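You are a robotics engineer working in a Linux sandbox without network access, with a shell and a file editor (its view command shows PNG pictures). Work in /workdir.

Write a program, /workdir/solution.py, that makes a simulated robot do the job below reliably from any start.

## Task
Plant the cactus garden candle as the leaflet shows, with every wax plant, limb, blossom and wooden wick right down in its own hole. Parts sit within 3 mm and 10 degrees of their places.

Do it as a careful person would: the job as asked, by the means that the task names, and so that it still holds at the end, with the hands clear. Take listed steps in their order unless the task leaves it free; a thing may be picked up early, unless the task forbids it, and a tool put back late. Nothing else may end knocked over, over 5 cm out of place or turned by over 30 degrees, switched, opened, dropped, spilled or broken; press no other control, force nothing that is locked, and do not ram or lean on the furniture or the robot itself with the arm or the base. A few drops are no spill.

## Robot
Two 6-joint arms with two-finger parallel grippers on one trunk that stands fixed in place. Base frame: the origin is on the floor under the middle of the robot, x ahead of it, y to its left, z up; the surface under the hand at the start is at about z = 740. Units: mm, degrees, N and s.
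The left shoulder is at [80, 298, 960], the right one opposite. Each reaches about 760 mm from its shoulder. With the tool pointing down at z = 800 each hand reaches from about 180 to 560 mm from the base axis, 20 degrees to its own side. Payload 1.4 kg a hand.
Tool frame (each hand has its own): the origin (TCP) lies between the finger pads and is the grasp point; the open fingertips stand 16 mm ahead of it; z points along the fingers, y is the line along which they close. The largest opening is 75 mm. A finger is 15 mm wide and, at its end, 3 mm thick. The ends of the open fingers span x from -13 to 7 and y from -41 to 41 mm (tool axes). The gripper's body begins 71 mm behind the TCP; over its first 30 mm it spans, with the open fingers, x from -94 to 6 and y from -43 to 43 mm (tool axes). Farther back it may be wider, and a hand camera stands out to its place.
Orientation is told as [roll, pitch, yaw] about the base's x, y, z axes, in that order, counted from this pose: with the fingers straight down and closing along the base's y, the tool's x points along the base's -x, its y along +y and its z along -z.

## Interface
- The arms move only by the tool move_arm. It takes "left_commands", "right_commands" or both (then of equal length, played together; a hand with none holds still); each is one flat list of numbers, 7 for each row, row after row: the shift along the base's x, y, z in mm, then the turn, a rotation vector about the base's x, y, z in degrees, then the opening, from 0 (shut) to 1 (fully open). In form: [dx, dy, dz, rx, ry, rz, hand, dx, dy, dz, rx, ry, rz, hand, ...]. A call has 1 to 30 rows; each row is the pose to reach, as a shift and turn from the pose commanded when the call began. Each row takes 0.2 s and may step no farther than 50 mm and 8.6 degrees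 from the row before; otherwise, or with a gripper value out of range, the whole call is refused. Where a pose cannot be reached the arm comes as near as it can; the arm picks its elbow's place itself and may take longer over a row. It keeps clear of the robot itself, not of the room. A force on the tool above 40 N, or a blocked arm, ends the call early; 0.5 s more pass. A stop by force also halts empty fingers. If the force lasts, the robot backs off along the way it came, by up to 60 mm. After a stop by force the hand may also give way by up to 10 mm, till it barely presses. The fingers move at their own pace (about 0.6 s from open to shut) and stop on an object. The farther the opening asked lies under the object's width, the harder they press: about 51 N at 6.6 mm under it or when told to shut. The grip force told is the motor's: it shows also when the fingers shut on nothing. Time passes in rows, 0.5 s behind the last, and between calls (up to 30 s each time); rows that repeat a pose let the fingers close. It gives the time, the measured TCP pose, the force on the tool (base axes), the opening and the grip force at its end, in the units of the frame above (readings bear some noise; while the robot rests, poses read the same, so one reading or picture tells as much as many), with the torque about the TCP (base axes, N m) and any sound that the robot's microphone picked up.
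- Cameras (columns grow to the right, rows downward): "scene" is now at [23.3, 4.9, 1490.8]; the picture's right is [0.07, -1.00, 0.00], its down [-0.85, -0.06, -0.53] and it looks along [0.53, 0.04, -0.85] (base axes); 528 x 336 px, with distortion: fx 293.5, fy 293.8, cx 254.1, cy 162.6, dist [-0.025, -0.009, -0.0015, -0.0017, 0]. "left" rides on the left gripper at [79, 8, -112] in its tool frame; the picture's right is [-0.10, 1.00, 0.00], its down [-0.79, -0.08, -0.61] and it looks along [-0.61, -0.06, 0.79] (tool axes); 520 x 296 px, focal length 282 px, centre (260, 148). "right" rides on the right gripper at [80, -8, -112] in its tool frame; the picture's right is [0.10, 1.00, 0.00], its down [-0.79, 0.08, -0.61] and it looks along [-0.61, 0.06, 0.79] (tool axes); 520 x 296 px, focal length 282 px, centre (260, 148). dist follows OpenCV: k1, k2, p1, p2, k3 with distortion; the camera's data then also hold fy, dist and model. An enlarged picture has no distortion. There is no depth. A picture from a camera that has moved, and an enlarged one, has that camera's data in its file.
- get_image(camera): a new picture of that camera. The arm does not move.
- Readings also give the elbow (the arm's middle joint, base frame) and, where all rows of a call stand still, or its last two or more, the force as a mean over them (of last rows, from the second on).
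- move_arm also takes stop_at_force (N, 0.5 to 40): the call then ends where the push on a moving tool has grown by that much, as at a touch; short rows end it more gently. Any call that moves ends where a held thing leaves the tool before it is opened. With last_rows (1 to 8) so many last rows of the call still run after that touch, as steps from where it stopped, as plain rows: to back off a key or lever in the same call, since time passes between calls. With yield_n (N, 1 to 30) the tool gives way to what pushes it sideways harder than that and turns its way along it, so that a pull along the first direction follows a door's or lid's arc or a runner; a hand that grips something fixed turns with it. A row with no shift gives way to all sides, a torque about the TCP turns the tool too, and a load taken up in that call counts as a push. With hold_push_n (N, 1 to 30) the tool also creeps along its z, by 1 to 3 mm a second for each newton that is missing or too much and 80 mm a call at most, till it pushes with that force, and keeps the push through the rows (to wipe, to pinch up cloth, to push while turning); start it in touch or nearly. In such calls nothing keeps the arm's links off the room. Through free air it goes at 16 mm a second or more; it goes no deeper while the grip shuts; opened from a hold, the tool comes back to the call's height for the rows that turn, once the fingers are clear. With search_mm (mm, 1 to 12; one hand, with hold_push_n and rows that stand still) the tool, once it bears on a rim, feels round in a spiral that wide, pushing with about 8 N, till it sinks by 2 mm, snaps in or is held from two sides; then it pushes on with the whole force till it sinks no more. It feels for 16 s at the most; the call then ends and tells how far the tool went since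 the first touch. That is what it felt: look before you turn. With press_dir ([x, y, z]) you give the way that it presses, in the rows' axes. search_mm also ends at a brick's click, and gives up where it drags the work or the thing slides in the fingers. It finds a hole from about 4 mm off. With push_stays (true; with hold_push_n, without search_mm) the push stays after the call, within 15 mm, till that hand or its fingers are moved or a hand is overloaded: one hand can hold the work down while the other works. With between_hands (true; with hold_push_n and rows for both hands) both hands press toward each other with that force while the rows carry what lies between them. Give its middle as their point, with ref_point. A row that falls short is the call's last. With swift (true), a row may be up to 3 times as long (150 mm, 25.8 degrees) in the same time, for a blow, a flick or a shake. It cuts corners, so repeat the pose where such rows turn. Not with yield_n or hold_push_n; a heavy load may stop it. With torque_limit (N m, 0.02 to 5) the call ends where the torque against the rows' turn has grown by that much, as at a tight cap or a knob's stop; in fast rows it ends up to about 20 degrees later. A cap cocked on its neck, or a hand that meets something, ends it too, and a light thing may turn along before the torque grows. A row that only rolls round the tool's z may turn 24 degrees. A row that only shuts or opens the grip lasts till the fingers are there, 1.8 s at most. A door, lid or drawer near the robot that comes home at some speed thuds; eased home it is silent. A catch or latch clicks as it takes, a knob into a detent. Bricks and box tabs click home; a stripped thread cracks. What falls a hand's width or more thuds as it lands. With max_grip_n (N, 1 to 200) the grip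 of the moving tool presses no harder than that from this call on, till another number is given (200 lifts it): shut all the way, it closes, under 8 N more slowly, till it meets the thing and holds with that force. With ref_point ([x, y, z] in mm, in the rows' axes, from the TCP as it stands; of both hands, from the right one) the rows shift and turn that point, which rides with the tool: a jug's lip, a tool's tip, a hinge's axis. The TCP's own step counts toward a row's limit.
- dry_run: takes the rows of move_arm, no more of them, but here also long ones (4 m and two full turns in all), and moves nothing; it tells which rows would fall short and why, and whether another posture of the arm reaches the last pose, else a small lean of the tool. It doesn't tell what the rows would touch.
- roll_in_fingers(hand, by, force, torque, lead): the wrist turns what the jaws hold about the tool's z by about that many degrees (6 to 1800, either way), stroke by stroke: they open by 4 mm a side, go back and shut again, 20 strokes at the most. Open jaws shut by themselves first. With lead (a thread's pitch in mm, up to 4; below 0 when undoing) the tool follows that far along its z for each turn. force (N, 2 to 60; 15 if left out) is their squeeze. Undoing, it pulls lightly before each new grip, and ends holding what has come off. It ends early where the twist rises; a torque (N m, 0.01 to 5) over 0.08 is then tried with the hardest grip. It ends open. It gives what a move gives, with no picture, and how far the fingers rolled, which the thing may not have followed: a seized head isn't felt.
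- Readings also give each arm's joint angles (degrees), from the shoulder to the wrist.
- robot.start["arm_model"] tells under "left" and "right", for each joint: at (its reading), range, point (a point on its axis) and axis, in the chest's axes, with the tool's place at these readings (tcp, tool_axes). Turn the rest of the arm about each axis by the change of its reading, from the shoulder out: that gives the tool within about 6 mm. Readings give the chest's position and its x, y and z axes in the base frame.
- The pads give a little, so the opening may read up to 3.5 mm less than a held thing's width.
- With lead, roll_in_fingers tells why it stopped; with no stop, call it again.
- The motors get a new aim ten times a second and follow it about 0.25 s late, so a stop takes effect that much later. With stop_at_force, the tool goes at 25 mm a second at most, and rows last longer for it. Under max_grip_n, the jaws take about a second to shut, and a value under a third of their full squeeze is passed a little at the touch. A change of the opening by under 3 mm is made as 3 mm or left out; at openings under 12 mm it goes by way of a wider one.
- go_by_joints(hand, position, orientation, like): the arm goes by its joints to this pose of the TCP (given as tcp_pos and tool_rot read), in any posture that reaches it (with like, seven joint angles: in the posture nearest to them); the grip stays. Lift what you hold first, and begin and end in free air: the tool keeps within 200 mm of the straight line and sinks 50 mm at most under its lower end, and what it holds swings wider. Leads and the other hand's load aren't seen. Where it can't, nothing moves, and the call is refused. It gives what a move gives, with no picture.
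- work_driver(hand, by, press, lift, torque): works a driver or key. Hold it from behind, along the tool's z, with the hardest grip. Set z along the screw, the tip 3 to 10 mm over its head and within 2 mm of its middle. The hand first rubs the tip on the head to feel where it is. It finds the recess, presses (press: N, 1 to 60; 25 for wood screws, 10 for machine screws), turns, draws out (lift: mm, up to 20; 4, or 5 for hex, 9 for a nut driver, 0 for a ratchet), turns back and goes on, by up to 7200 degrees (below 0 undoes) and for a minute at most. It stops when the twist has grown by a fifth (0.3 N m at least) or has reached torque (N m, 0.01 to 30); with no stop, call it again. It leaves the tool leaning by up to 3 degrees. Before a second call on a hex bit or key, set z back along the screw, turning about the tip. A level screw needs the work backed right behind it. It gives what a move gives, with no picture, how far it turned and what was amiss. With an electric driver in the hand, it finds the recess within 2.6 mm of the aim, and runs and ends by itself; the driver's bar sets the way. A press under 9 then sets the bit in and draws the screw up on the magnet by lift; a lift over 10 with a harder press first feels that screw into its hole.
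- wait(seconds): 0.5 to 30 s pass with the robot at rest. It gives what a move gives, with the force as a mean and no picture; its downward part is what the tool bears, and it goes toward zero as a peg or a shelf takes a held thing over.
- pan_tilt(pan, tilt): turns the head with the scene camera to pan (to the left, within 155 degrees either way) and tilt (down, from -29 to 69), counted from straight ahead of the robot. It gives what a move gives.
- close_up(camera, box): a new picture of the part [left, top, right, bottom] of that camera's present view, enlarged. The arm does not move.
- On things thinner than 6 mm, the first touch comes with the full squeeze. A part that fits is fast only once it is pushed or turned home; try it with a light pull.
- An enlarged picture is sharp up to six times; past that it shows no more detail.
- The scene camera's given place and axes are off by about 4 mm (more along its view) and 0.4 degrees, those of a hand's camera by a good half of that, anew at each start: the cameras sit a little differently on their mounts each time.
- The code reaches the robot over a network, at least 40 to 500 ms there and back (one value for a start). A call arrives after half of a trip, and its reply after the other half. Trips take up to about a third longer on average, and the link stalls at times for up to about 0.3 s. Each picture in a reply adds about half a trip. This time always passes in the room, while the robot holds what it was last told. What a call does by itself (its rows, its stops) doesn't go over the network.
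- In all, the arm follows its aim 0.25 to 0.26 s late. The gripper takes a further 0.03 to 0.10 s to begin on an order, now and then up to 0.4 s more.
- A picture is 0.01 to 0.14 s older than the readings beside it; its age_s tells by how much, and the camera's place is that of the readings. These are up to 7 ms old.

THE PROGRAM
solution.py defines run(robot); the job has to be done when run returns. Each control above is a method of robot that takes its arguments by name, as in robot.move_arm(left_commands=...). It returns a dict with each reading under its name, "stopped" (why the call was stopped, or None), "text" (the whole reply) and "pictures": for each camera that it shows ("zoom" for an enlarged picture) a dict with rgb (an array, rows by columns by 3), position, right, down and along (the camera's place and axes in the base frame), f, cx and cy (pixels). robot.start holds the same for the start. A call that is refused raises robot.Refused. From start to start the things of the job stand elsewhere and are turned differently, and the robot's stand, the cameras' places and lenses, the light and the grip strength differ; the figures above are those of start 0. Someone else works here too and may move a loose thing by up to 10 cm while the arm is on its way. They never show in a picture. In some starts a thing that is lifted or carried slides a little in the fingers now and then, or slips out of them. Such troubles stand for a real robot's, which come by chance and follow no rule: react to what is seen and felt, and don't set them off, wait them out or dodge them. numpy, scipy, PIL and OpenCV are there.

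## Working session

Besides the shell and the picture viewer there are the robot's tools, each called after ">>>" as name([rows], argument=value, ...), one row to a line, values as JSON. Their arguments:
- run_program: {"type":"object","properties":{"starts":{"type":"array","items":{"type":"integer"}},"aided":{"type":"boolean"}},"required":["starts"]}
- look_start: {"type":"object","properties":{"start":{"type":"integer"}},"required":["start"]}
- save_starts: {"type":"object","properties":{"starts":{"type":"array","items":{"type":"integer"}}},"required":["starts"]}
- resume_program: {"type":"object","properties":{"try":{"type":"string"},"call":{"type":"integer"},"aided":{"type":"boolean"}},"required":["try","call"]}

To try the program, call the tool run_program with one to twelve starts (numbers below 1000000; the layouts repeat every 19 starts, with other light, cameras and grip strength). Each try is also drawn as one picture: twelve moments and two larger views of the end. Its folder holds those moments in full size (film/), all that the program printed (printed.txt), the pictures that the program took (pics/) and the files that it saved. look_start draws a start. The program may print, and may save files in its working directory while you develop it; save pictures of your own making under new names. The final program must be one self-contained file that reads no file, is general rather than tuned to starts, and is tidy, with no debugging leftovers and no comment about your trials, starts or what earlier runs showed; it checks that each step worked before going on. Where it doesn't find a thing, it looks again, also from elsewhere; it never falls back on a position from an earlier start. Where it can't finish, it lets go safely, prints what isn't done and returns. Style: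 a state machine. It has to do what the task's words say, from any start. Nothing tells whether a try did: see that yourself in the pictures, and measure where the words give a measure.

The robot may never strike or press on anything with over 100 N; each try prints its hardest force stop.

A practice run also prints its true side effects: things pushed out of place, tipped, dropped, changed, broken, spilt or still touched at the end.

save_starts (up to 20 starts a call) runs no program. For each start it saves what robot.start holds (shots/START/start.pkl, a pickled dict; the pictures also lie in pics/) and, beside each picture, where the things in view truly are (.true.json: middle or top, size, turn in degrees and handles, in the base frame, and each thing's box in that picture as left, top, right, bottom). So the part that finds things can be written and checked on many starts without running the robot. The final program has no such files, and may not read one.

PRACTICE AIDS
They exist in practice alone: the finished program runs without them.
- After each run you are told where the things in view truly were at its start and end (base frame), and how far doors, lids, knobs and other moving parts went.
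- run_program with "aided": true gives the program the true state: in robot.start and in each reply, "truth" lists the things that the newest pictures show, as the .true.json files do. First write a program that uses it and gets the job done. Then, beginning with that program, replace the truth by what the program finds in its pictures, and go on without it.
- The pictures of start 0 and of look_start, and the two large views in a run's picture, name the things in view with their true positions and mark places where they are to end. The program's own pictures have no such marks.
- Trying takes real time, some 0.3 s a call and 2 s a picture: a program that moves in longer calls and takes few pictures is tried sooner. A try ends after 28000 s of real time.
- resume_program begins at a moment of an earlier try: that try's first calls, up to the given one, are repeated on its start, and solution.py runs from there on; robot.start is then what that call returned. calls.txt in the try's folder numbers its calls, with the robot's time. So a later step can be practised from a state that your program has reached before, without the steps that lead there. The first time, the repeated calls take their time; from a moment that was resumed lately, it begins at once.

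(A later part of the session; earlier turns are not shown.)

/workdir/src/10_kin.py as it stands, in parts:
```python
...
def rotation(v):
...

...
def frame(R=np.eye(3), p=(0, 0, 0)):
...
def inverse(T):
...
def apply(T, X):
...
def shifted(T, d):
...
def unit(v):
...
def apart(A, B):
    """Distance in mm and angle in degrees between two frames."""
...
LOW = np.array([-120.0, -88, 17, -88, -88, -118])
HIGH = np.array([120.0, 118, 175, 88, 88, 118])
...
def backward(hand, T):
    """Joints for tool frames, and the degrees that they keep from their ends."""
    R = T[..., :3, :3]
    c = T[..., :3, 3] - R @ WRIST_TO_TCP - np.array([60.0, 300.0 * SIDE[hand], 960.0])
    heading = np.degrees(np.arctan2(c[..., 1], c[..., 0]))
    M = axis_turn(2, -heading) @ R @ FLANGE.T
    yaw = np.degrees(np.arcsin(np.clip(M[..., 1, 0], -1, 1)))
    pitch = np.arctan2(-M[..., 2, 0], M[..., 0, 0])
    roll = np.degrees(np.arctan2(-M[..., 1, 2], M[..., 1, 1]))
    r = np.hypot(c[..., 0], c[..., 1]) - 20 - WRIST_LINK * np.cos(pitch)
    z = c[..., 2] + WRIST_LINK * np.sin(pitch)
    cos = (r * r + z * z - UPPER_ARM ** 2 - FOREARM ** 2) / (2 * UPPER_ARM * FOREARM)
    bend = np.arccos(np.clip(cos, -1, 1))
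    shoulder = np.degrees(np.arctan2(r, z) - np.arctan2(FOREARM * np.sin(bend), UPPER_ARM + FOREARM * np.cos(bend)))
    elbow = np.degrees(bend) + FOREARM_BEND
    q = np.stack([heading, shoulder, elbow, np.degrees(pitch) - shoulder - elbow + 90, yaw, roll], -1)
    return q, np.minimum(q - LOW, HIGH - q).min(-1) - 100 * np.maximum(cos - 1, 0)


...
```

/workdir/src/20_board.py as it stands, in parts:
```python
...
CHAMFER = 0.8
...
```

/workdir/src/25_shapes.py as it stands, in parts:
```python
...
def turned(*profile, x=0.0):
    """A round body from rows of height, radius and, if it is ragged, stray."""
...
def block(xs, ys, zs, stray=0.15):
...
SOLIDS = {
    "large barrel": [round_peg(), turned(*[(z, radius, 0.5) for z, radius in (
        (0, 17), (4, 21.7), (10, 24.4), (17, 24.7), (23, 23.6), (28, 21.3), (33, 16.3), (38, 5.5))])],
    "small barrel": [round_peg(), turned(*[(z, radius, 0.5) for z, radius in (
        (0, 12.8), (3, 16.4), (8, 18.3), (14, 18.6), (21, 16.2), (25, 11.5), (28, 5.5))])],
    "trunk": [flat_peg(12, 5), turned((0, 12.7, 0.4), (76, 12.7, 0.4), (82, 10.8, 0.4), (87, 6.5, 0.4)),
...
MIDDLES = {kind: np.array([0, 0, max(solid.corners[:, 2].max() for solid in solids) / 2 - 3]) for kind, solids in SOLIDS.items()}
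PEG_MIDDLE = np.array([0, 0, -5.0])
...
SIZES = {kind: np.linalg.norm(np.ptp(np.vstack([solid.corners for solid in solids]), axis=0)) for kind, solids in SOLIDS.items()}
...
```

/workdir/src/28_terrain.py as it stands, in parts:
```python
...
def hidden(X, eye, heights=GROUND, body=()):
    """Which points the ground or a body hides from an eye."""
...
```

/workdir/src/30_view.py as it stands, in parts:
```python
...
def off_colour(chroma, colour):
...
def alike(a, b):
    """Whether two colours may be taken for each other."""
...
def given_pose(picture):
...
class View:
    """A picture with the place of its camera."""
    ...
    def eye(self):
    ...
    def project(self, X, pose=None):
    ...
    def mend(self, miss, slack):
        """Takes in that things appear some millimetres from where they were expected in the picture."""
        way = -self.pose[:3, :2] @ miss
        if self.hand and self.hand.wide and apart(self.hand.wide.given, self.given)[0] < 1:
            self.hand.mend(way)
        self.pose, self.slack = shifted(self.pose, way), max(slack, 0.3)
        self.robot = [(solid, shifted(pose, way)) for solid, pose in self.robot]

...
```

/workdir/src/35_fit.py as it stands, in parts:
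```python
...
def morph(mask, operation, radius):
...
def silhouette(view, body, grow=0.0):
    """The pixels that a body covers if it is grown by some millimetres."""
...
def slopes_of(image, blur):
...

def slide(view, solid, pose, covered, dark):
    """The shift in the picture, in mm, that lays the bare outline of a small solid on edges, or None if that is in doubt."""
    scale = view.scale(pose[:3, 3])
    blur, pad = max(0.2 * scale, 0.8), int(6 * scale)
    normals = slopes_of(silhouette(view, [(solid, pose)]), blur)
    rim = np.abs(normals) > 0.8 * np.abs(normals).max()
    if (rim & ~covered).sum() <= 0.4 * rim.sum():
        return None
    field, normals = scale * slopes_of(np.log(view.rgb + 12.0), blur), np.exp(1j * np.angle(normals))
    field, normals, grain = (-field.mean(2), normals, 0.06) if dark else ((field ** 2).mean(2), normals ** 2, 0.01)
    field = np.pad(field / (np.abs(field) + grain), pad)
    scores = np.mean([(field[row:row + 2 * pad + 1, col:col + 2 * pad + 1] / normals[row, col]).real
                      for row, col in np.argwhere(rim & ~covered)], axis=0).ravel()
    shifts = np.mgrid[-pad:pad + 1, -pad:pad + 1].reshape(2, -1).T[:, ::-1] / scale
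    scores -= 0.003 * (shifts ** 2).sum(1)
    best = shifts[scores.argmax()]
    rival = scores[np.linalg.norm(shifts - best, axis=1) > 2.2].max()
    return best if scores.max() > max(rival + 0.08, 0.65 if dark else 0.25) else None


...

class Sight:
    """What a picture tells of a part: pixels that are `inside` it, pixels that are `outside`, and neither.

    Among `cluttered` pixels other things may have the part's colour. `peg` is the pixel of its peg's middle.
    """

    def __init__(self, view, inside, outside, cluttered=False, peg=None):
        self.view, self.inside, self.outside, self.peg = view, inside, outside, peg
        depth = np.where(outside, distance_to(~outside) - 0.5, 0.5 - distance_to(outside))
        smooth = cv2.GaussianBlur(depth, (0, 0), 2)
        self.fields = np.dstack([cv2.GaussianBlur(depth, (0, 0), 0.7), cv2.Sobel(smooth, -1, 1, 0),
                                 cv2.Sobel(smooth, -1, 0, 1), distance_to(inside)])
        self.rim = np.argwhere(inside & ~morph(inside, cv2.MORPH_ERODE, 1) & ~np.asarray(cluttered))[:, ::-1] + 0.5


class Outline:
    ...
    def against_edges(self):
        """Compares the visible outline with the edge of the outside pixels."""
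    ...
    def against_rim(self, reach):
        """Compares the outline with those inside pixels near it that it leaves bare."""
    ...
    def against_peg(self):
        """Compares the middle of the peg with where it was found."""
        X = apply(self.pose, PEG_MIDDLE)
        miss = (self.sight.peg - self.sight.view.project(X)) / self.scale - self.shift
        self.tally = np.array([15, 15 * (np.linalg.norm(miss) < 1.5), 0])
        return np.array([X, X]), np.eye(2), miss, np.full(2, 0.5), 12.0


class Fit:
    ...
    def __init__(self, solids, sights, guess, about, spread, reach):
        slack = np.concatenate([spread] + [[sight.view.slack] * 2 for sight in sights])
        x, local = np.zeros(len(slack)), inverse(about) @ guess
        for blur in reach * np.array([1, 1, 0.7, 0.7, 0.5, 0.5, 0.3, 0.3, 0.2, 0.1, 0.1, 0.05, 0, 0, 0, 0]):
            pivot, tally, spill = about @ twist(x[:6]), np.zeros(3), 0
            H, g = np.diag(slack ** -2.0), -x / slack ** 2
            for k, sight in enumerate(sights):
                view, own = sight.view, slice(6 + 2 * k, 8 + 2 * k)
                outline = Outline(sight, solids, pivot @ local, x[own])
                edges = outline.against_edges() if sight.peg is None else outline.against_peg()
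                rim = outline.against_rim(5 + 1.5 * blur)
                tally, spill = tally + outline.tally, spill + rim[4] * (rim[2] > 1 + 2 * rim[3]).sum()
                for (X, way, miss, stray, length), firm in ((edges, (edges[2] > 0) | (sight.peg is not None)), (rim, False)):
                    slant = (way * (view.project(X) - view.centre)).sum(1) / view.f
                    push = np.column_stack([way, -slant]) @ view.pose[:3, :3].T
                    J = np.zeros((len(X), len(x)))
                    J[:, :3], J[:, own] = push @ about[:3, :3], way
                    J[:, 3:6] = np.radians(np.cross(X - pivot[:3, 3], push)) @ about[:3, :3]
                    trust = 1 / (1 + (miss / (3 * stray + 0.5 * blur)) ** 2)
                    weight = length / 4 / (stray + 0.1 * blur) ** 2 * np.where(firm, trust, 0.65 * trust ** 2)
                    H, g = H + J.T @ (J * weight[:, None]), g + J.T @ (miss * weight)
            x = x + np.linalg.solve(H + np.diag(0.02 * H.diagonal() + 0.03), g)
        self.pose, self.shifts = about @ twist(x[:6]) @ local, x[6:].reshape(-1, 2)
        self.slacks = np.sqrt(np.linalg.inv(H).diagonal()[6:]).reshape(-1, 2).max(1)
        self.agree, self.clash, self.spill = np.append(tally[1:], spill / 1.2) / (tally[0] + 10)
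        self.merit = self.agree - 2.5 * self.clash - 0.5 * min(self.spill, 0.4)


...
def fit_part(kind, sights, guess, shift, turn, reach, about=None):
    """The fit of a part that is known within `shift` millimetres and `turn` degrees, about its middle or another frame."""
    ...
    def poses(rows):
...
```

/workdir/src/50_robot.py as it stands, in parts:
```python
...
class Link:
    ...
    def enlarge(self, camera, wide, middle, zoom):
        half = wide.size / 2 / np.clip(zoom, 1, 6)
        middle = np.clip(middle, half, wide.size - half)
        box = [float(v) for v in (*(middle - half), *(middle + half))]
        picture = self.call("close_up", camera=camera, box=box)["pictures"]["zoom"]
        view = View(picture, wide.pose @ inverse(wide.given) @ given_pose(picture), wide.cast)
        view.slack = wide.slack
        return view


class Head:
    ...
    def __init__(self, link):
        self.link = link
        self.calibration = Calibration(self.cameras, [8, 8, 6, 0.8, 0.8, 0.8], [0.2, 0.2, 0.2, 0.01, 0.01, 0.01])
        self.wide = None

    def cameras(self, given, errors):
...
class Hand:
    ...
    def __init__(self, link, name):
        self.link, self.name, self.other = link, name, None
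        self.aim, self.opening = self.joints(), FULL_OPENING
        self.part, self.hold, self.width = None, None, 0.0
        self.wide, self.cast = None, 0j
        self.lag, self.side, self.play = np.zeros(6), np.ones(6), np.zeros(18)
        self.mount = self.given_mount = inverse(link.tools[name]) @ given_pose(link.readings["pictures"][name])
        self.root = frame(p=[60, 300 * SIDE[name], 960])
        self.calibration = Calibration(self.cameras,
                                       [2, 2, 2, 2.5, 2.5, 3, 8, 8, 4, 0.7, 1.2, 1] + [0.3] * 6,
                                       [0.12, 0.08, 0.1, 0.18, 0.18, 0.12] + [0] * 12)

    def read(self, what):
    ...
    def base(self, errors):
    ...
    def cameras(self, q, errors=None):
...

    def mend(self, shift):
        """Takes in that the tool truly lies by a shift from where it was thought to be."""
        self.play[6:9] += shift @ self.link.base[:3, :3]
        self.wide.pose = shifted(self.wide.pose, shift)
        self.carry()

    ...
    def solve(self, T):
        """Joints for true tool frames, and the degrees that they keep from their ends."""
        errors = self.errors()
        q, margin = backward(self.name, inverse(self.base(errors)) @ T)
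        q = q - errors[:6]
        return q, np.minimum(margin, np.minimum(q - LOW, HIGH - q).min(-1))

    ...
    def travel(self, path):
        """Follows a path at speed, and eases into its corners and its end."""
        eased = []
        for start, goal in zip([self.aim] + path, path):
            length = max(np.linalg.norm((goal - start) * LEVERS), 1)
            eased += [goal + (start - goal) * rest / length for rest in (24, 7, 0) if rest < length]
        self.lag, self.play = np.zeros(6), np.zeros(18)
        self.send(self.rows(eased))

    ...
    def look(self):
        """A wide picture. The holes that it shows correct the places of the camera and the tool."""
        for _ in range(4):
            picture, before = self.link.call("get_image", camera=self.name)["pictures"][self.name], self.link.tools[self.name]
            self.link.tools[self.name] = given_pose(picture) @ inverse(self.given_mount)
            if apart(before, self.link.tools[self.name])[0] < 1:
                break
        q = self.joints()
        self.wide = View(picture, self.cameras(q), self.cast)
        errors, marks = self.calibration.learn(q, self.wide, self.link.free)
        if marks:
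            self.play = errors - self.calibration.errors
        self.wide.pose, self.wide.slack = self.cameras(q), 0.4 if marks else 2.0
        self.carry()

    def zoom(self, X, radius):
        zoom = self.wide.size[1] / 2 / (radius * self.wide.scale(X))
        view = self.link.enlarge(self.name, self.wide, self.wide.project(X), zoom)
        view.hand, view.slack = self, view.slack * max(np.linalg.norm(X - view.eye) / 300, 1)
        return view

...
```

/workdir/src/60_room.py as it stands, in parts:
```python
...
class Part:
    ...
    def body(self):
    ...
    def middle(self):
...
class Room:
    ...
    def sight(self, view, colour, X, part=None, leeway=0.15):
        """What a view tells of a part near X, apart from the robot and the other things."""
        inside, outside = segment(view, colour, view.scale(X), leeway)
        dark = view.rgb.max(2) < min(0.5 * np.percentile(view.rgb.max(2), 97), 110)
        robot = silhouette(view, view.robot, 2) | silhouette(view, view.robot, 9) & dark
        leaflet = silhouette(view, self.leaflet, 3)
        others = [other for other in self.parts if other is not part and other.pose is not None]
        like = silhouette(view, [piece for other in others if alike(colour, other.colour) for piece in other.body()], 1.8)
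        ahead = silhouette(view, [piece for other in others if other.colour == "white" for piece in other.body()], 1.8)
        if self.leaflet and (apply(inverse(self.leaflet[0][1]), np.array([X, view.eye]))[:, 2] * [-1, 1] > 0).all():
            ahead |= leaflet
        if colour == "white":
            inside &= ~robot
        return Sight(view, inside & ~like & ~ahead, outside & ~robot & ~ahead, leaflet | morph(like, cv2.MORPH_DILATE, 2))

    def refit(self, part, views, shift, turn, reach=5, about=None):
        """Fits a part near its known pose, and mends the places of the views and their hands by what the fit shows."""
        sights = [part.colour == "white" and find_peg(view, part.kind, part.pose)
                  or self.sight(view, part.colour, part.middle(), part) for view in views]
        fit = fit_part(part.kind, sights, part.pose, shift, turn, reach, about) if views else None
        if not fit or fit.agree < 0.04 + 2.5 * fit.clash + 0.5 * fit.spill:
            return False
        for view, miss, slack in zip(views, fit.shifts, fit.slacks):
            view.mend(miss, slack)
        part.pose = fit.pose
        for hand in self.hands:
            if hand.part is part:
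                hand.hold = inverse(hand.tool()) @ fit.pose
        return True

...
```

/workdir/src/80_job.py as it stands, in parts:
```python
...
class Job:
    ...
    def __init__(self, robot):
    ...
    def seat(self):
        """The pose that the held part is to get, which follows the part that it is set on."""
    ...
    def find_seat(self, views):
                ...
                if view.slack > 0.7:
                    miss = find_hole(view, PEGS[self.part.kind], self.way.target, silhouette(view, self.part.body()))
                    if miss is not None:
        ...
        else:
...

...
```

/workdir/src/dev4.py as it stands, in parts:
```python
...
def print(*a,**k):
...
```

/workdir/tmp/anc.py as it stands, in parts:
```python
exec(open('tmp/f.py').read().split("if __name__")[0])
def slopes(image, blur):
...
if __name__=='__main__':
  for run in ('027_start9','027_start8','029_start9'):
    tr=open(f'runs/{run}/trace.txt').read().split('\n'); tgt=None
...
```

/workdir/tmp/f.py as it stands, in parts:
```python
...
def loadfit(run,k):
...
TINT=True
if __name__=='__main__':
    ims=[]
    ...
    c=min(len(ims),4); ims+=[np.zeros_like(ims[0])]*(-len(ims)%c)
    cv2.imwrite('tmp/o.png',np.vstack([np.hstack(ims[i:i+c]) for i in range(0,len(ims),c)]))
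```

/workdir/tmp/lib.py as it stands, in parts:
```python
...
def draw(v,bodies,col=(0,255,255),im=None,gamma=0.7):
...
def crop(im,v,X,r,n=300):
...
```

```bash
cd /workdir && cat > tmp/ed.py <<'EOF'
def sub(f,a,b):
    f='/workdir/src/'+f; s=open(f).read(); assert s.count(a)==1,(f,a,s.count(a)); open(f,'w').write(s.replace(a,b))
def between(f,a,b,new):
    f='/workdir/src/'+f; s=open(f).read(); assert s.count(a)==1,(f,a,s.count(a)); i=s.index(a); j=s.index(b,i) if b else len(s); open(f,'w').write(s[:i]+new+s[j:])
EOF
python - <<'EOF'
exec(open('/workdir/tmp/ed.py').read())
sub('10_kin.py','''    return q, np.minimum(q - LOW, HIGH - q).min(-1) - 100 * np.maximum(cos - 1, 0)''',
'''    return q, np.minimum(np.minimum(q - LOW, HIGH - q).min(-1), 200 * (1 - cos))''')
sub('10_kin.py','''and the degrees that they keep from their ends."""''','''and the degrees that they keep from their ends and from full stretch."""''')
between('35_fit.py','def slide(','class Sight:','''def slide(view, solid, poses, point, covered, dark):
    """Slides the bare outline of a small solid, in each of some poses, over the edges in a picture.

    It gives the pixel of a point of the solid where the outline lies best, or None if that is in doubt.
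    """
    scale = view.scale(poses[0][:3, 3])
    blur, pad = max(0.2 * scale, 0.8), int(6 * scale)
    field = scale * slopes_of(np.log(view.rgb + 12.0), blur)
    field, power, grain = (-field.mean(2), 1, 0.06) if dark else ((field ** 2).mean(2), 2, 0.01)
    field = np.pad(field / (np.abs(field) + grain), pad)
    shifts, scores = np.mgrid[-pad:pad + 1, -pad:pad + 1].reshape(2, -1).T[:, ::-1], []
    pixels = np.concatenate([view.project(apply(pose, point)) + shifts for pose in poses])
    for pose in poses:
        normals = slopes_of(silhouette(view, [(solid, pose)]), blur)
        rim = np.abs(normals) > 0.8 * np.abs(normals).max()
        windows = [field[row:row + 2 * pad + 1, col:col + 2 * pad + 1] * np.exp(-1j * power * np.angle(normals[row, col]))
                   for row, col in np.argwhere(rim & ~covered(pose))]
        score = sum(windows, np.zeros((2 * pad + 1,) * 2)).real.ravel() / max(len(windows), 0.6 * rim.sum(), 1)
        scores.append(score - 0.003 * (shifts ** 2).sum(1) / scale ** 2 - 0.003 * apart(pose, poses[0])[1])
    scores = np.concatenate(scores)
    best = pixels[scores.argmax()]
    rival = scores[np.linalg.norm(pixels - best, axis=1) > 2.5 * scale].max()
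    return best if scores.max() > max(rival + 0.08, 0.65 if dark else 0.27) else None


def find_hole(view, size, seat, body):
    """The shift in the picture, in mm, from where a hole beside a body was expected to where it is, or None."""
    X = seat[:3, 3]
    sine = unit(view.eye - X)[2]
    a, b = np.array(size) / 2 + np.interp(sine, (0.35, 0.6), (CHAMFER, 0.2))
    mouth = turned((-0.3, a), (-0.1, a)) if a == b else block((-b, b), (-a, a), (-0.3, -0.1))
    pixel = slide(view, mouth, [seat], np.zeros(3), lambda _: silhouette(view, body), dark=True) if sine > 0.15 else None
    return None if pixel is None else (pixel - view.project(X)) / view.scale(X)


def find_peg(view, kind, pose):
    """The pixel of the middle of a part's peg, which may have swung about the part's middle, or None."""
    (peg, *rest), middle = SOLIDS[kind], apply(pose, MIDDLES[kind])
    way = unit(view.eye - middle)
    if not rest or abs(way @ pose[:3, 2]) > 0.45 or hidden(apply(pose, [PEG_MIDDLE]), view.eye, body=view.solids)[0]:
        return None
    turns = [rotation(np.radians(angle) * way) for angle in ((0, -12, 12, -24, 24) if SIZES[kind] < 70 else (0,))]
    robot = silhouette(view, view.robot, 0.5)
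    return slide(view, peg, [frame(R, middle - R @ middle) @ pose for R in turns], PEG_MIDDLE,
                 lambda swung: robot | silhouette(view, [(solid, swung) for solid in rest], 0.5), dark=False)


'''.replace(", body=view.solids",""))
sub('35_fit.py','''    def __init__(self, view, inside, outside, cluttered=False, peg=None):
        self.view, self.inside, self.outside, self.peg = view, inside, outside, peg
''','''    def __init__(self, view, inside, outside, cluttered=False):
        self.view, self.inside, self.outside, self.peg = view, inside, outside, None
''')
sub('35_fit.py','''        X = apply(self.pose, PEG_MIDDLE)
        miss = (self.sight.peg - self.sight.view.project(X)) / self.scale - self.shift
        self.tally = np.array([15, 15 * (np.linalg.norm(miss) < 1.5), 0])
        return np.array([X, X]), np.eye(2), miss, np.full(2, 0.5), 12.0
''','''        X = apply(self.pose, PEG_MIDDLE)
        miss = (self.sight.peg - self.sight.view.project(X)) / self.scale - self.shift
        self.tally += [15, 15 * (np.linalg.norm(miss) < 1.5), 0]
        return np.array([X, X]), np.eye(2), miss, np.full(2, 0.6), 16.0
''')
sub('35_fit.py','''                edges = outline.against_edges() if sight.peg is None else outline.against_peg()
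                rim = outline.against_rim(5 + 1.5 * blur)
''','''                edges, rim = outline.against_edges(), outline.against_rim(5 + 1.5 * blur)
                terms = [(edges, edges[2] > 0), (rim, False)] + ([] if sight.peg is None else [(outline.against_peg(), True)])
''')
sub('35_fit.py','''((edges, (edges[2] > 0) | (sight.peg is not None)), (rim, False)):''','terms:')
f='60_room.py'
between(f,'''        others = [other for other in self.parts if other is not part and other.pose is not None]''','''    def refit(''','''        others = [other for other in self.parts if other is not part and other.pose is not None]

        def covers(test, grow):
            return silhouette(view, [piece for other in others if test(other) for piece in other.body()], grow)

        def behind(other):
            return np.linalg.norm(other.middle() - view.eye) > np.linalg.norm(X - view.eye) + 8

        like, ahead = covers(lambda other: alike(colour, other.colour), 1.8), covers(lambda other: other.colour == "white", 1.8)
        if self.leaflet and (apply(inverse(self.leaflet[0][1]), np.array([X, view.eye]))[:, 2] * [-1, 1] > 0).all():
            ahead |= leaflet
        if colour == "white":
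            inside &= ~robot
        elif part and part.pose is not None:
            foreign = (off_colour(view.chroma, colour) > view.nearest + 0.3) & (view.rgb.max(2) > 28) & ~inside
            outside |= foreign & covers(behind, 1) & ~covers(lambda other: not behind(other), 2) & ~like
        return Sight(view, inside & ~like & ~ahead, outside & ~robot & ~ahead, leaflet | morph(like, cv2.MORPH_DILATE, 2))

''')
between(f,'''        sights = [part.colour == "white" and find_peg''','''        fit = fit_part(part.kind, sights, part.pose''','''        sights = [self.sight(view, part.colour, part.middle(), part) for view in views]
        for k, view in enumerate(views):
            if part.colour == "white" and abs(unit(view.eye - part.middle()) @ part.pose[:3, 2]) < 0.4 and view.hand and view.hand.part is not part:
                sights[k] = Sight(view, *np.zeros((2, *view.size[::-1]), bool))
            sights[k].peg = find_peg(view, part.kind, part.pose) if pegs else None
        if part.colour == "white" and all(sight.peg is None for sight in sights):
            turn = turn / 4
''')
sub(f,'reach=5, about=None):','reach=5, about=None, pegs=False):')
f='50_robot.py'
sub(f,'''        self.wide, self.cast = None, 0j
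''','''        self.wide, self.cast, self.slack = None, 0j, 2.0
''')
sub(f,'''    def mend(self, shift):
        """Takes in that the tool truly lies by a shift from where it was thought to be."""
        self.play[6:9] += shift @ self.link.base[:3, :3]
''','''    def mend(self, shift, slack):
        """Takes in that the tool truly lies by a shift from where it was thought to be, within a slack."""
        self.play[6:9] += shift @ self.link.base[:3, :3]
        self.slack = min(self.slack, slack)
''')
sub(f,'''        self.wide = None
        for start in range''','''        self.wide, self.slack = None, max(self.slack, 1.0)
        for start in range''')
sub(f,'''        self.lag, self.play = np.zeros(6), np.zeros(18)
''','''        self.lag, self.play, self.slack = np.zeros(6), np.zeros(18), 2.0
''')
sub(f,'''            self.play = errors - self.calibration.errors
        self.wide.pose, self.wide.slack = self.cameras(q), 0.4 if marks else 2.0
''','''            self.play, self.slack = errors - self.calibration.errors, 0.4
        self.wide.pose = self.cameras(q)
''')
sub(f,'''hand.slack''' if False else '''view.hand, view.slack = self, view.slack * max(''','''view.hand, view.slack = self, self.slack * max(''')
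sub(f,'''        view = View(picture, wide.pose @ inverse(wide.given) @ given_pose(picture), wide.cast)
        view.slack = wide.slack
        return view
''','''        return View(picture, wide.pose @ inverse(wide.given) @ given_pose(picture), wide.cast)
''')
sub('30_view.py','''        way = -self.pose[:3, :2] @ miss
        if self.hand and self.hand.wide and apart(self.hand.wide.given, self.given)[0] < 1:
            self.hand.mend(way)
        self.pose, self.slack = shifted(self.pose, way), max(slack, 0.3)
''','''        way = -self.pose[:3, :2] @ miss
        self.pose, self.slack = shifted(self.pose, way), max(slack, 0.3)
        if self.hand and self.hand.wide and apart(self.hand.wide.given, self.given)[0] < 1:
            self.hand.mend(way, self.slack)
''')
sub('80_job.py','''self.way.target, silhouette(view, self.part.body()))''','''self.way.target, self.part.body())''')
EOF
export OMP_NUM_THREADS=1; cat > tmp/q.py <<'EOF'
exec(open('tmp/f.py').read().split("if __name__")[0])
class H: part=None; wide=None
ims=[]
for run,ks in (('030_start9',(2,7,10,13,20,28,33,40,47,54,61,68,72,77)),('029_start9',(56,59,62,68,51))):
  for k in ks:
    F,V,r,p=loadfit(run,k); tgt=F['before'][:3,3]
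    for v in V: v.hand=H() if v.hand else None
    pegs=[find_peg(v,p.kind,p.pose) for v in V]; t=time.time()
    ok=r.refit(p,V,*F['args'],**F['kw'],pegs=True); print(run[:3],k,p,ok,[int(g is not None) for g in pegs],'tip moved',apply(p.pose,[0,0,-9])-apply(F['after'],[0,0,-9]),p.pose[:3,2],'%.1f'%(time.time()-t))
    for v,g in zip(V,pegs):
        if abs(unit(v.eye-p.middle())@p.pose[:3,2])>0.45: continue
        im=draw(v,[(SOLIDS[p.kind][0],p.pose)],(0,255,255))
        if g is not None: cv2.circle(im,tuple((g-.5).round().astype(int).tolist()),2,(0,0,255),-1)
        im=crop(im,v,apply(p.pose,[0,0,-3]),14,150); cv2.putText(im,'%d'%k,(3,14),0,0.5,(0,0,255),1); ims.append(im)
c=min(len(ims),8); ims+=[np.zeros_like(ims[0])]*(-len(ims)%c)
cv2.imwrite('tmp/o.png',np.vstack([np.hstack(ims[i:i+c]) for i in range(0,len(ims),c)]))
EOF
python tmp/q.py
```

```text
030 2 white pale rosette True [0, 0, 0, 1, 1] tip moved [-0.68  0.56 -0.05] [ 0.04 -0.05  1.  ] 0.5
030 7 white pale rosette True [1, 0, 1] tip moved [ 0.37  0.28 -1.34] [ 0.1  -0.13  0.99] 0.3
030 10 white pale rosette True [0, 0, 0, 0] tip moved [1.16 1.11 0.67] [ 0.02 -0.    1.  ] 0.4
030 13 white pale rosette True [1, 0, 0, 1] tip moved [0.51 0.55 0.2 ] [0.06 0.06 1.  ] 0.4
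030 20 green arm True [0, 1, 1] tip moved [0.24 0.09 0.1 ] [-0.02  0.02  1.  ] 0.4
030 28 green arm True [1, 1, 1] tip moved [ 0.04 -0.18 -0.2 ] [0.02 0.03 1.  ] 0.4
030 33 lime small pad True [0, 1, 1, 0] tip moved [ 0.11  0.06 -0.19] [0.01 0.06 1.  ] 0.4
030 40 lime small pad True [1, 1, 0, 1] tip moved [ 0.36 -0.34  1.35] [0.1  0.03 0.99] 0.5
030 47 lime small pad True [1, 0, 0, 1] tip moved [-0.03 -0.03  0.08] [-0.   -0.01  1.  ] 0.4
030 54 yellow blossom True [0, 1, 1] tip moved [-0.4  -0.23  1.84] [-0.01  0.01  1.  ] 0.4
030 61 pink blossom True [0, 1, 0, 0] tip moved [-0.09 -0.06  0.03] [0.03 0.   1.  ] 0.4
030 68 orange blossom True [1, 0, 1] tip moved [-0.11  0.23  0.2 ] [-0.04 -0.04  1.  ] 0.3
030 72 orange blossom True [0, 0, 0, 1] tip moved [-0.64  0.43  0.14] [ 0.01 -0.01  1.  ] 0.4
030 77 orange blossom True [1, 0, 0, 1] tip moved [ 1.27 -0.18  2.39] [-0.02  0.01  1.  ] 0.4
029 56 white pale rosette True [1, 0, 1] tip moved [-1.67 -2.9   1.76] [ 0.03 -0.06  1.  ] 0.3
029 59 white pale rosette True [1, 0, 0, 1] tip moved [-0.51  0.49 -0.49] [ 0.04 -0.01  1.  ] 0.4
029 62 white pale rosette True [1, 0, 0, 1] tip moved [-1.46  0.49  1.23] [-0.01 -0.01  1.  ] 0.4
029 68 white pale rosette True [1, 0, 0, 1] tip moved [-3.42  1.81 -0.05] [ 0.09 -0.01  1.  ] 0.5
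029 51 white pale rosette True [1, 0, 0] tip moved [-0.64 -0.04 -2.79] [-0.01 -0.04  1.  ] 0.4
```

View /workdir/tmp/o.png

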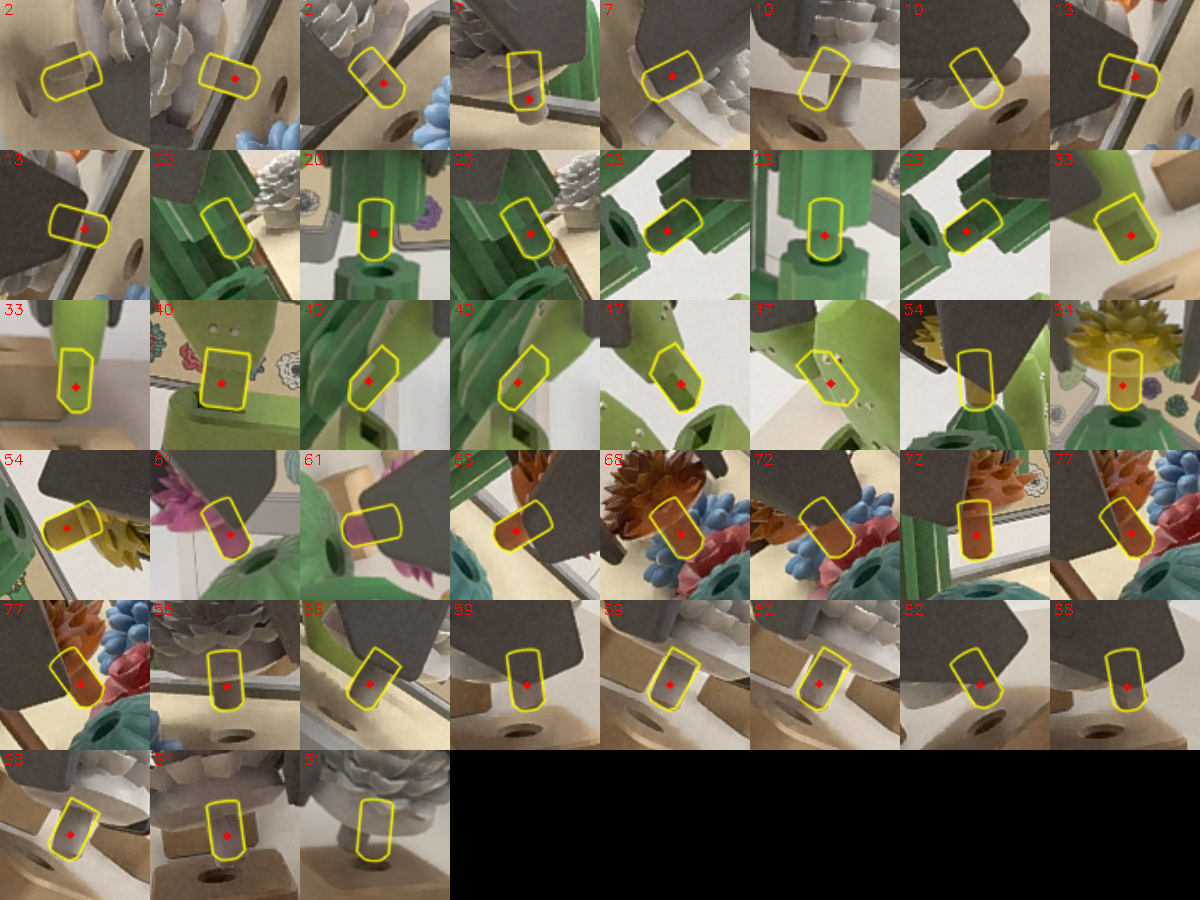

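```bash
cd /workdir && export OMP_NUM_THREADS=1 && (python tmp/p1.py . 0 1 2 3 4 5 6 7 8 9 > tmp/o1.txt 2>&1 & python tmp/p1.py . 10 11 12 13 14 15 16 17 18 > tmp/o2.txt 2>&1; wait); cat tmp/o1.txt tmp/o2.txt
```

```text
0 -554 
1 -612 large pad: 10.1 R31/w14 PASS w14 PASS w48>38 [3s]; small pad: 14.6 R53/w24 PASS w10 PASS w24>61 [6s]
/workdir/tmp/p1.py:3: RuntimeWarning: invalid value encountered in arccos
  def lean(T): return np.degrees(np.arccos(-T[2,2]))
2 -498 orange: 9.1 R7/w22 PASS w22>45 [2s]
3 -619 large barrel: 9.9 L54/w50 PASS w50>60 [2s]; trunk: inf FAIL [0s]; large pad: 10.2 R38/w14 PASS w14 PASS w48>38 [2s]; small barrel: inf FAIL [0s]; small pad: 9.0 L0/w10>0 seat(-55,275) L61/w24>61 [1s]
4 -521 trunk: 8.4 L32/w25>60 seat(40,275) L38/w25>38 [1s]
5 -564 large pad: 12.2 L61/w14 PASS w14>52 [0s]; pink: 9.4 L8/w22 PASS w22>60 [1s]
6 -620 large pad: 10.3 R38/w14 PASS w14 PASS w48>45 [3s]; blue: 8.8 L24/w31>22 seat(-150,275) L30/w31>30 [0s]; pink: 11.1 L8/w22 PASS w22>75 [1s]
7 -513 purple: 12.2 R34/w31 PASS w31 PASS w31>53 [5s]; arm: 8.4 R7/w17 PASS w17>60 [3s]
8 -566 large pad: 10.2 R23/w14 PASS w14 PASS w48>30 [2s]; green: 13.2 L29/w31 PASS w31 PASS w31>38 [4s]
9 -512 
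10 -607 trunk: inf FAIL [7s]; large pad: 10.2 R31/w14 PASS w14 PASS w48>38 [3s]; small pad: 8.8 L1/w10>0 seat(-55,275) L61/w24>61 [2s]
11 -611 large pad: 10.2 R45/w14 PASS w14 PASS w48>38 [3s]; small pad: 9.7 L1/w10>0 seat(-55,275) L61/w24>61 [5s]
12 -511 
13 -562 trunk: 9.6 L46/w53 PASS w25>60 [1s]; large pad: 12.7 R46/w14>45 flipped [0s]
14 -608 large pad: 10.2 R45/w14 PASS w14 PASS w48>38 [3s]; small pad: 8.8 L0/w10>0 seat(-55,275) L61/w24>61 [1s]
15 -563 large barrel: inf FAIL [0s]; large pad: 10.1 R46/w14 PASS w14 PASS w48>38 [3s]; small pad: 8.3 L0/w10>0 seat(-55,200) R54/w24>54 [5s]
16 -570 large pad: 10.2 R23/w14 PASS w14 PASS w48>30 [3s]
/workdir/tmp/p1.py:3: RuntimeWarning: invalid value encountered in arccos
  def lean(T): return np.degrees(np.arccos(-T[2,2]))
17 -509 pink: 9.1 L8/w22 PASS w22>45 [2s]
18 -564 large pad: 12.8 R45/w14>45 flipped [0s]
```

```bash
cd /workdir && wc -l src/*.py && cat build.sh
```

```text
    12 src/00_head.py
   128 src/10_kin.py
    21 src/20_board.py
   107 src/25_shapes.py
    36 src/26_gripper.py
   142 src/28_terrain.py
   229 src/30_view.py
   393 src/35_fit.py
   364 src/50_robot.py
   324 src/60_room.py
    76 src/65_grasps.py
   187 src/70_plan.py
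    41 src/75_goals.py
   234 src/80_job.py
    45 src/dev1.py
    33 src/dev2.py
    51 src/dev3.py
   102 src/dev4.py
     5 src/head.py
   119 src/kin.py
  2649 total
cd /workdir; cat src/[0-9]*.py "$@" > solution.py
```

```bash
cd /workdir && cat src/00_head.py src/10_kin.py src/20_board.py
```

```text
from dataclasses import dataclass
from functools import cache, cached_property

import cv2
import numpy as np
from scipy import ndimage
from scipy.sparse.csgraph import dijkstra
from scipy.spatial import ConvexHull, cKDTree
from scipy.spatial.distance import cdist
from scipy.spatial.transform import Rotation


# ---------------------------------------------------------------- geometry
UP = np.array([0.0, 0, 1])
CROSS = np.vstack([np.eye(3), -np.eye(3)])


def rotation(v):
    return cv2.Rodrigues(np.asarray(v, float))[0]


def rotvec(R):
    return Rotation.from_matrix(R).as_rotvec()


def axis_turn(axis, degrees):
    """Rotation matrices about axis 0, 1 or 2, one for each of the angles."""
    a = np.radians(np.asarray(degrees, float))
    R = np.zeros(a.shape + (3, 3))
    i, j = (axis + 1) % 3, (axis + 2) % 3
    R[..., axis, axis] = 1
    R[..., i, i] = R[..., j, j] = np.cos(a)
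    R[..., j, i] = np.sin(a)
    R[..., i, j] = -np.sin(a)
    return R


def frame(R=np.eye(3), p=(0, 0, 0)):
    R, p = np.asarray(R, float), np.asarray(p, float)
    T = np.zeros(np.broadcast_shapes(R.shape[:-2], p.shape[:-1]) + (4, 4))
    T[..., :3, :3], T[..., :3, 3], T[..., 3, 3] = R, p, 1
    return T


def inverse(T):
    Rt = np.swapaxes(T[..., :3, :3], -1, -2)
    return frame(Rt, -(Rt @ T[..., :3, 3:])[..., 0])


def apply(T, X):
    X = np.asarray(X, float)
    if X.ndim == 1:
        return T[..., :3, :3] @ X + T[..., :3, 3]
    return X @ np.swapaxes(T[..., :3, :3], -1, -2) + T[..., None, :3, 3]


def shifted(T, d):
    T = T.copy()
    T[..., :3, 3] += d
    return T


def twist(x):
    """Frames of small shifts x[..., :3] in mm and turns x[..., 3:] in degrees."""
    if x.ndim == 1:
        return frame(rotation(np.radians(x[3:])), x[:3])
    return frame(Rotation.from_rotvec(x[:, 3:], degrees=True).as_matrix(), x[:, :3])


def unit(v):
    return v / np.linalg.norm(v, axis=-1, keepdims=True)


def apart(A, B):
    """Distance in mm and angle in degrees between two frames."""
    return (np.linalg.norm(A[:3, 3] - B[:3, 3]),
            np.degrees(np.linalg.norm(rotvec(A[:3, :3].T @ B[:3, :3]))))


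def blend(A, B, t):
    R = rotation(t * rotvec(B[:3, :3] @ A[:3, :3].T)) @ A[:3, :3]
    return frame(R, A[:3, 3] + t * (B[:3, 3] - A[:3, 3]))


def tool_turn(heading, lean, roll=0.0):
    """Tool axes with the fingers leaning from straight down toward a heading."""
    return axis_turn(2, heading) @ axis_turn(1, -np.asarray(lean, float)) @ DOWN @ axis_turn(2, roll)


# -------------------------------------------------------------- kinematics
DOWN = np.diag([-1.0, 1.0, -1.0])
SIDE = {"left": 1, "right": -1}
OTHER = {"left": "right", "right": "left"}
UPPER_ARM, FOREARM, FOREARM_BEND, WRIST_LINK = 264.0, 252.24, 13.76, 74.0
WRIST_TO_TCP = np.array([44.03, 0.0, 166.3])
FLANGE = np.array([[0.0, 0, 1], [0, 1, 0], [-1, 0, 0]])
LOW = np.array([-120.0, -88, 17, -88, -88, -118])
HIGH = np.array([120.0, 118, 175, 88, 88, 118])


def links(hand, q):
    """Frames of the upper arm, forearm, wrist and tool for joints (heading, shoulder, elbow, pitch, yaw, roll)."""
    q = np.asarray(q, float)
    Rz = axis_turn(2, q[..., 0])
    fore = q[..., 1] + q[..., 2] - 90
    Ru, Rf, Rw = (Rz @ axis_turn(1, angle) for angle in (q[..., 1], fore - FOREARM_BEND, fore + q[..., 3]))
    shoulder = np.array([60.0, 300.0 * SIDE[hand], 960.0]) + 20 * Rz[..., 0]
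    elbow = shoulder + UPPER_ARM * Ru[..., 2]
    wrist = elbow + FOREARM * Rf[..., 0]
    R = Rw @ axis_turn(2, q[..., 4]) @ axis_turn(0, q[..., 5]) @ FLANGE
    tcp = wrist + WRIST_LINK * Rw[..., 0] + R @ WRIST_TO_TCP
    return frame(Ru, shoulder), frame(Rf, elbow), frame(Rw, wrist), frame(R, tcp)


def forward(hand, q):
    return links(hand, q)[-1]


def backward(hand, T):
    """Joints for tool frames, and the degrees that they keep from their ends and from full stretch."""
    R = T[..., :3, :3]
    c = T[..., :3, 3] - R @ WRIST_TO_TCP - np.array([60.0, 300.0 * SIDE[hand], 960.0])
    heading = np.degrees(np.arctan2(c[..., 1], c[..., 0]))
    M = axis_turn(2, -heading) @ R @ FLANGE.T
    yaw = np.degrees(np.arcsin(np.clip(M[..., 1, 0], -1, 1)))
    pitch = np.arctan2(-M[..., 2, 0], M[..., 0, 0])
    roll = np.degrees(np.arctan2(-M[..., 1, 2], M[..., 1, 1]))
    r = np.hypot(c[..., 0], c[..., 1]) - 20 - WRIST_LINK * np.cos(pitch)
    z = c[..., 2] + WRIST_LINK * np.sin(pitch)
    cos = (r * r + z * z - UPPER_ARM ** 2 - FOREARM ** 2) / (2 * UPPER_ARM * FOREARM)
    bend = np.arccos(np.clip(cos, -1, 1))
    shoulder = np.degrees(np.arctan2(r, z) - np.arctan2(FOREARM * np.sin(bend), UPPER_ARM + FOREARM * np.cos(bend)))
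    elbow = np.degrees(bend) + FOREARM_BEND
    q = np.stack([heading, shoulder, elbow, np.degrees(pitch) - shoulder - elbow + 90, yaw, roll], -1)
    return q, np.minimum(np.minimum(q - LOW, HIGH - q).min(-1), 200 * (1 - cos))


def read_pose(reply, hand):
    R = Rotation.from_euler("xyz", reply[hand + "_tool_rot"], degrees=True).as_matrix()
    return frame(R @ DOWN, reply[hand + "_tcp_pos"])


# --------------------------------------------------------------- the board
# Places are told in the board's frame: x and y from the middle of the trough,
# x toward the leaflet, and z from the floor.
TABLE, BOARD, STAND_TOP, WAX, RIM = 740.0, 749.0, 763.0, 783.0, 785.0
CHAMFER = 0.8
ROUND, WIDE_SLOT, SHORT_SLOT, THIN_SLOT = (5.6, 5.6), (5.0, 12.0), (4.0, 8.0), (2.6, 12.6)
TROUGH_HOLES = {
    "large barrel": (26, 98, ROUND), "trunk": (30, 5, WIDE_SLOT), "large pad": (30, -94, WIDE_SLOT),
    "left wick": (2, 55, THIN_SLOT), "right wick": (2, -48, THIN_SLOT),
    "purple rosette": (-34, 112, ROUND), "green rosette": (-34, 68, ROUND), "small barrel": (-32, 20, ROUND),
    "red rosette": (-34, -28, ROUND), "blue rosette": (-34, -71, ROUND), "white rosette": (-34, -114, ROUND)}
STANDS = np.array([(x, side * y, STAND_TOP) for x in (40, -55, -150) for y in (200, 275, 350) for side in (1, -1)])
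SLOTTED_STANDS = {(40, 275): (WIDE_SLOT, 0), (40, -200): (WIDE_SLOT, 0), (-55, 200): (SHORT_SLOT, -90),
                  (-55, 275): (SHORT_SLOT, -90), (-150, -275): (THIN_SLOT, -90), (-150, -350): (THIN_SLOT, -90)}
ROUND_STANDS = np.array([stand for stand in STANDS if tuple(stand[:2]) not in SLOTTED_STANDS])
MARKS = np.vstack([[(x, y, WAX) for x, y, _ in TROUGH_HOLES.values()], ROUND_STANDS])
MARK_SIZES = np.array([size for _, _, size in TROUGH_HOLES.values()] + [ROUND] * len(ROUND_STANDS))
HOLES = ([((x, y, WAX), size, -90) for x, y, size in TROUGH_HOLES.values()]
         + [(stand, *SLOTTED_STANDS.get(tuple(stand[:2]), (ROUND, 0))) for stand in STANDS])
```

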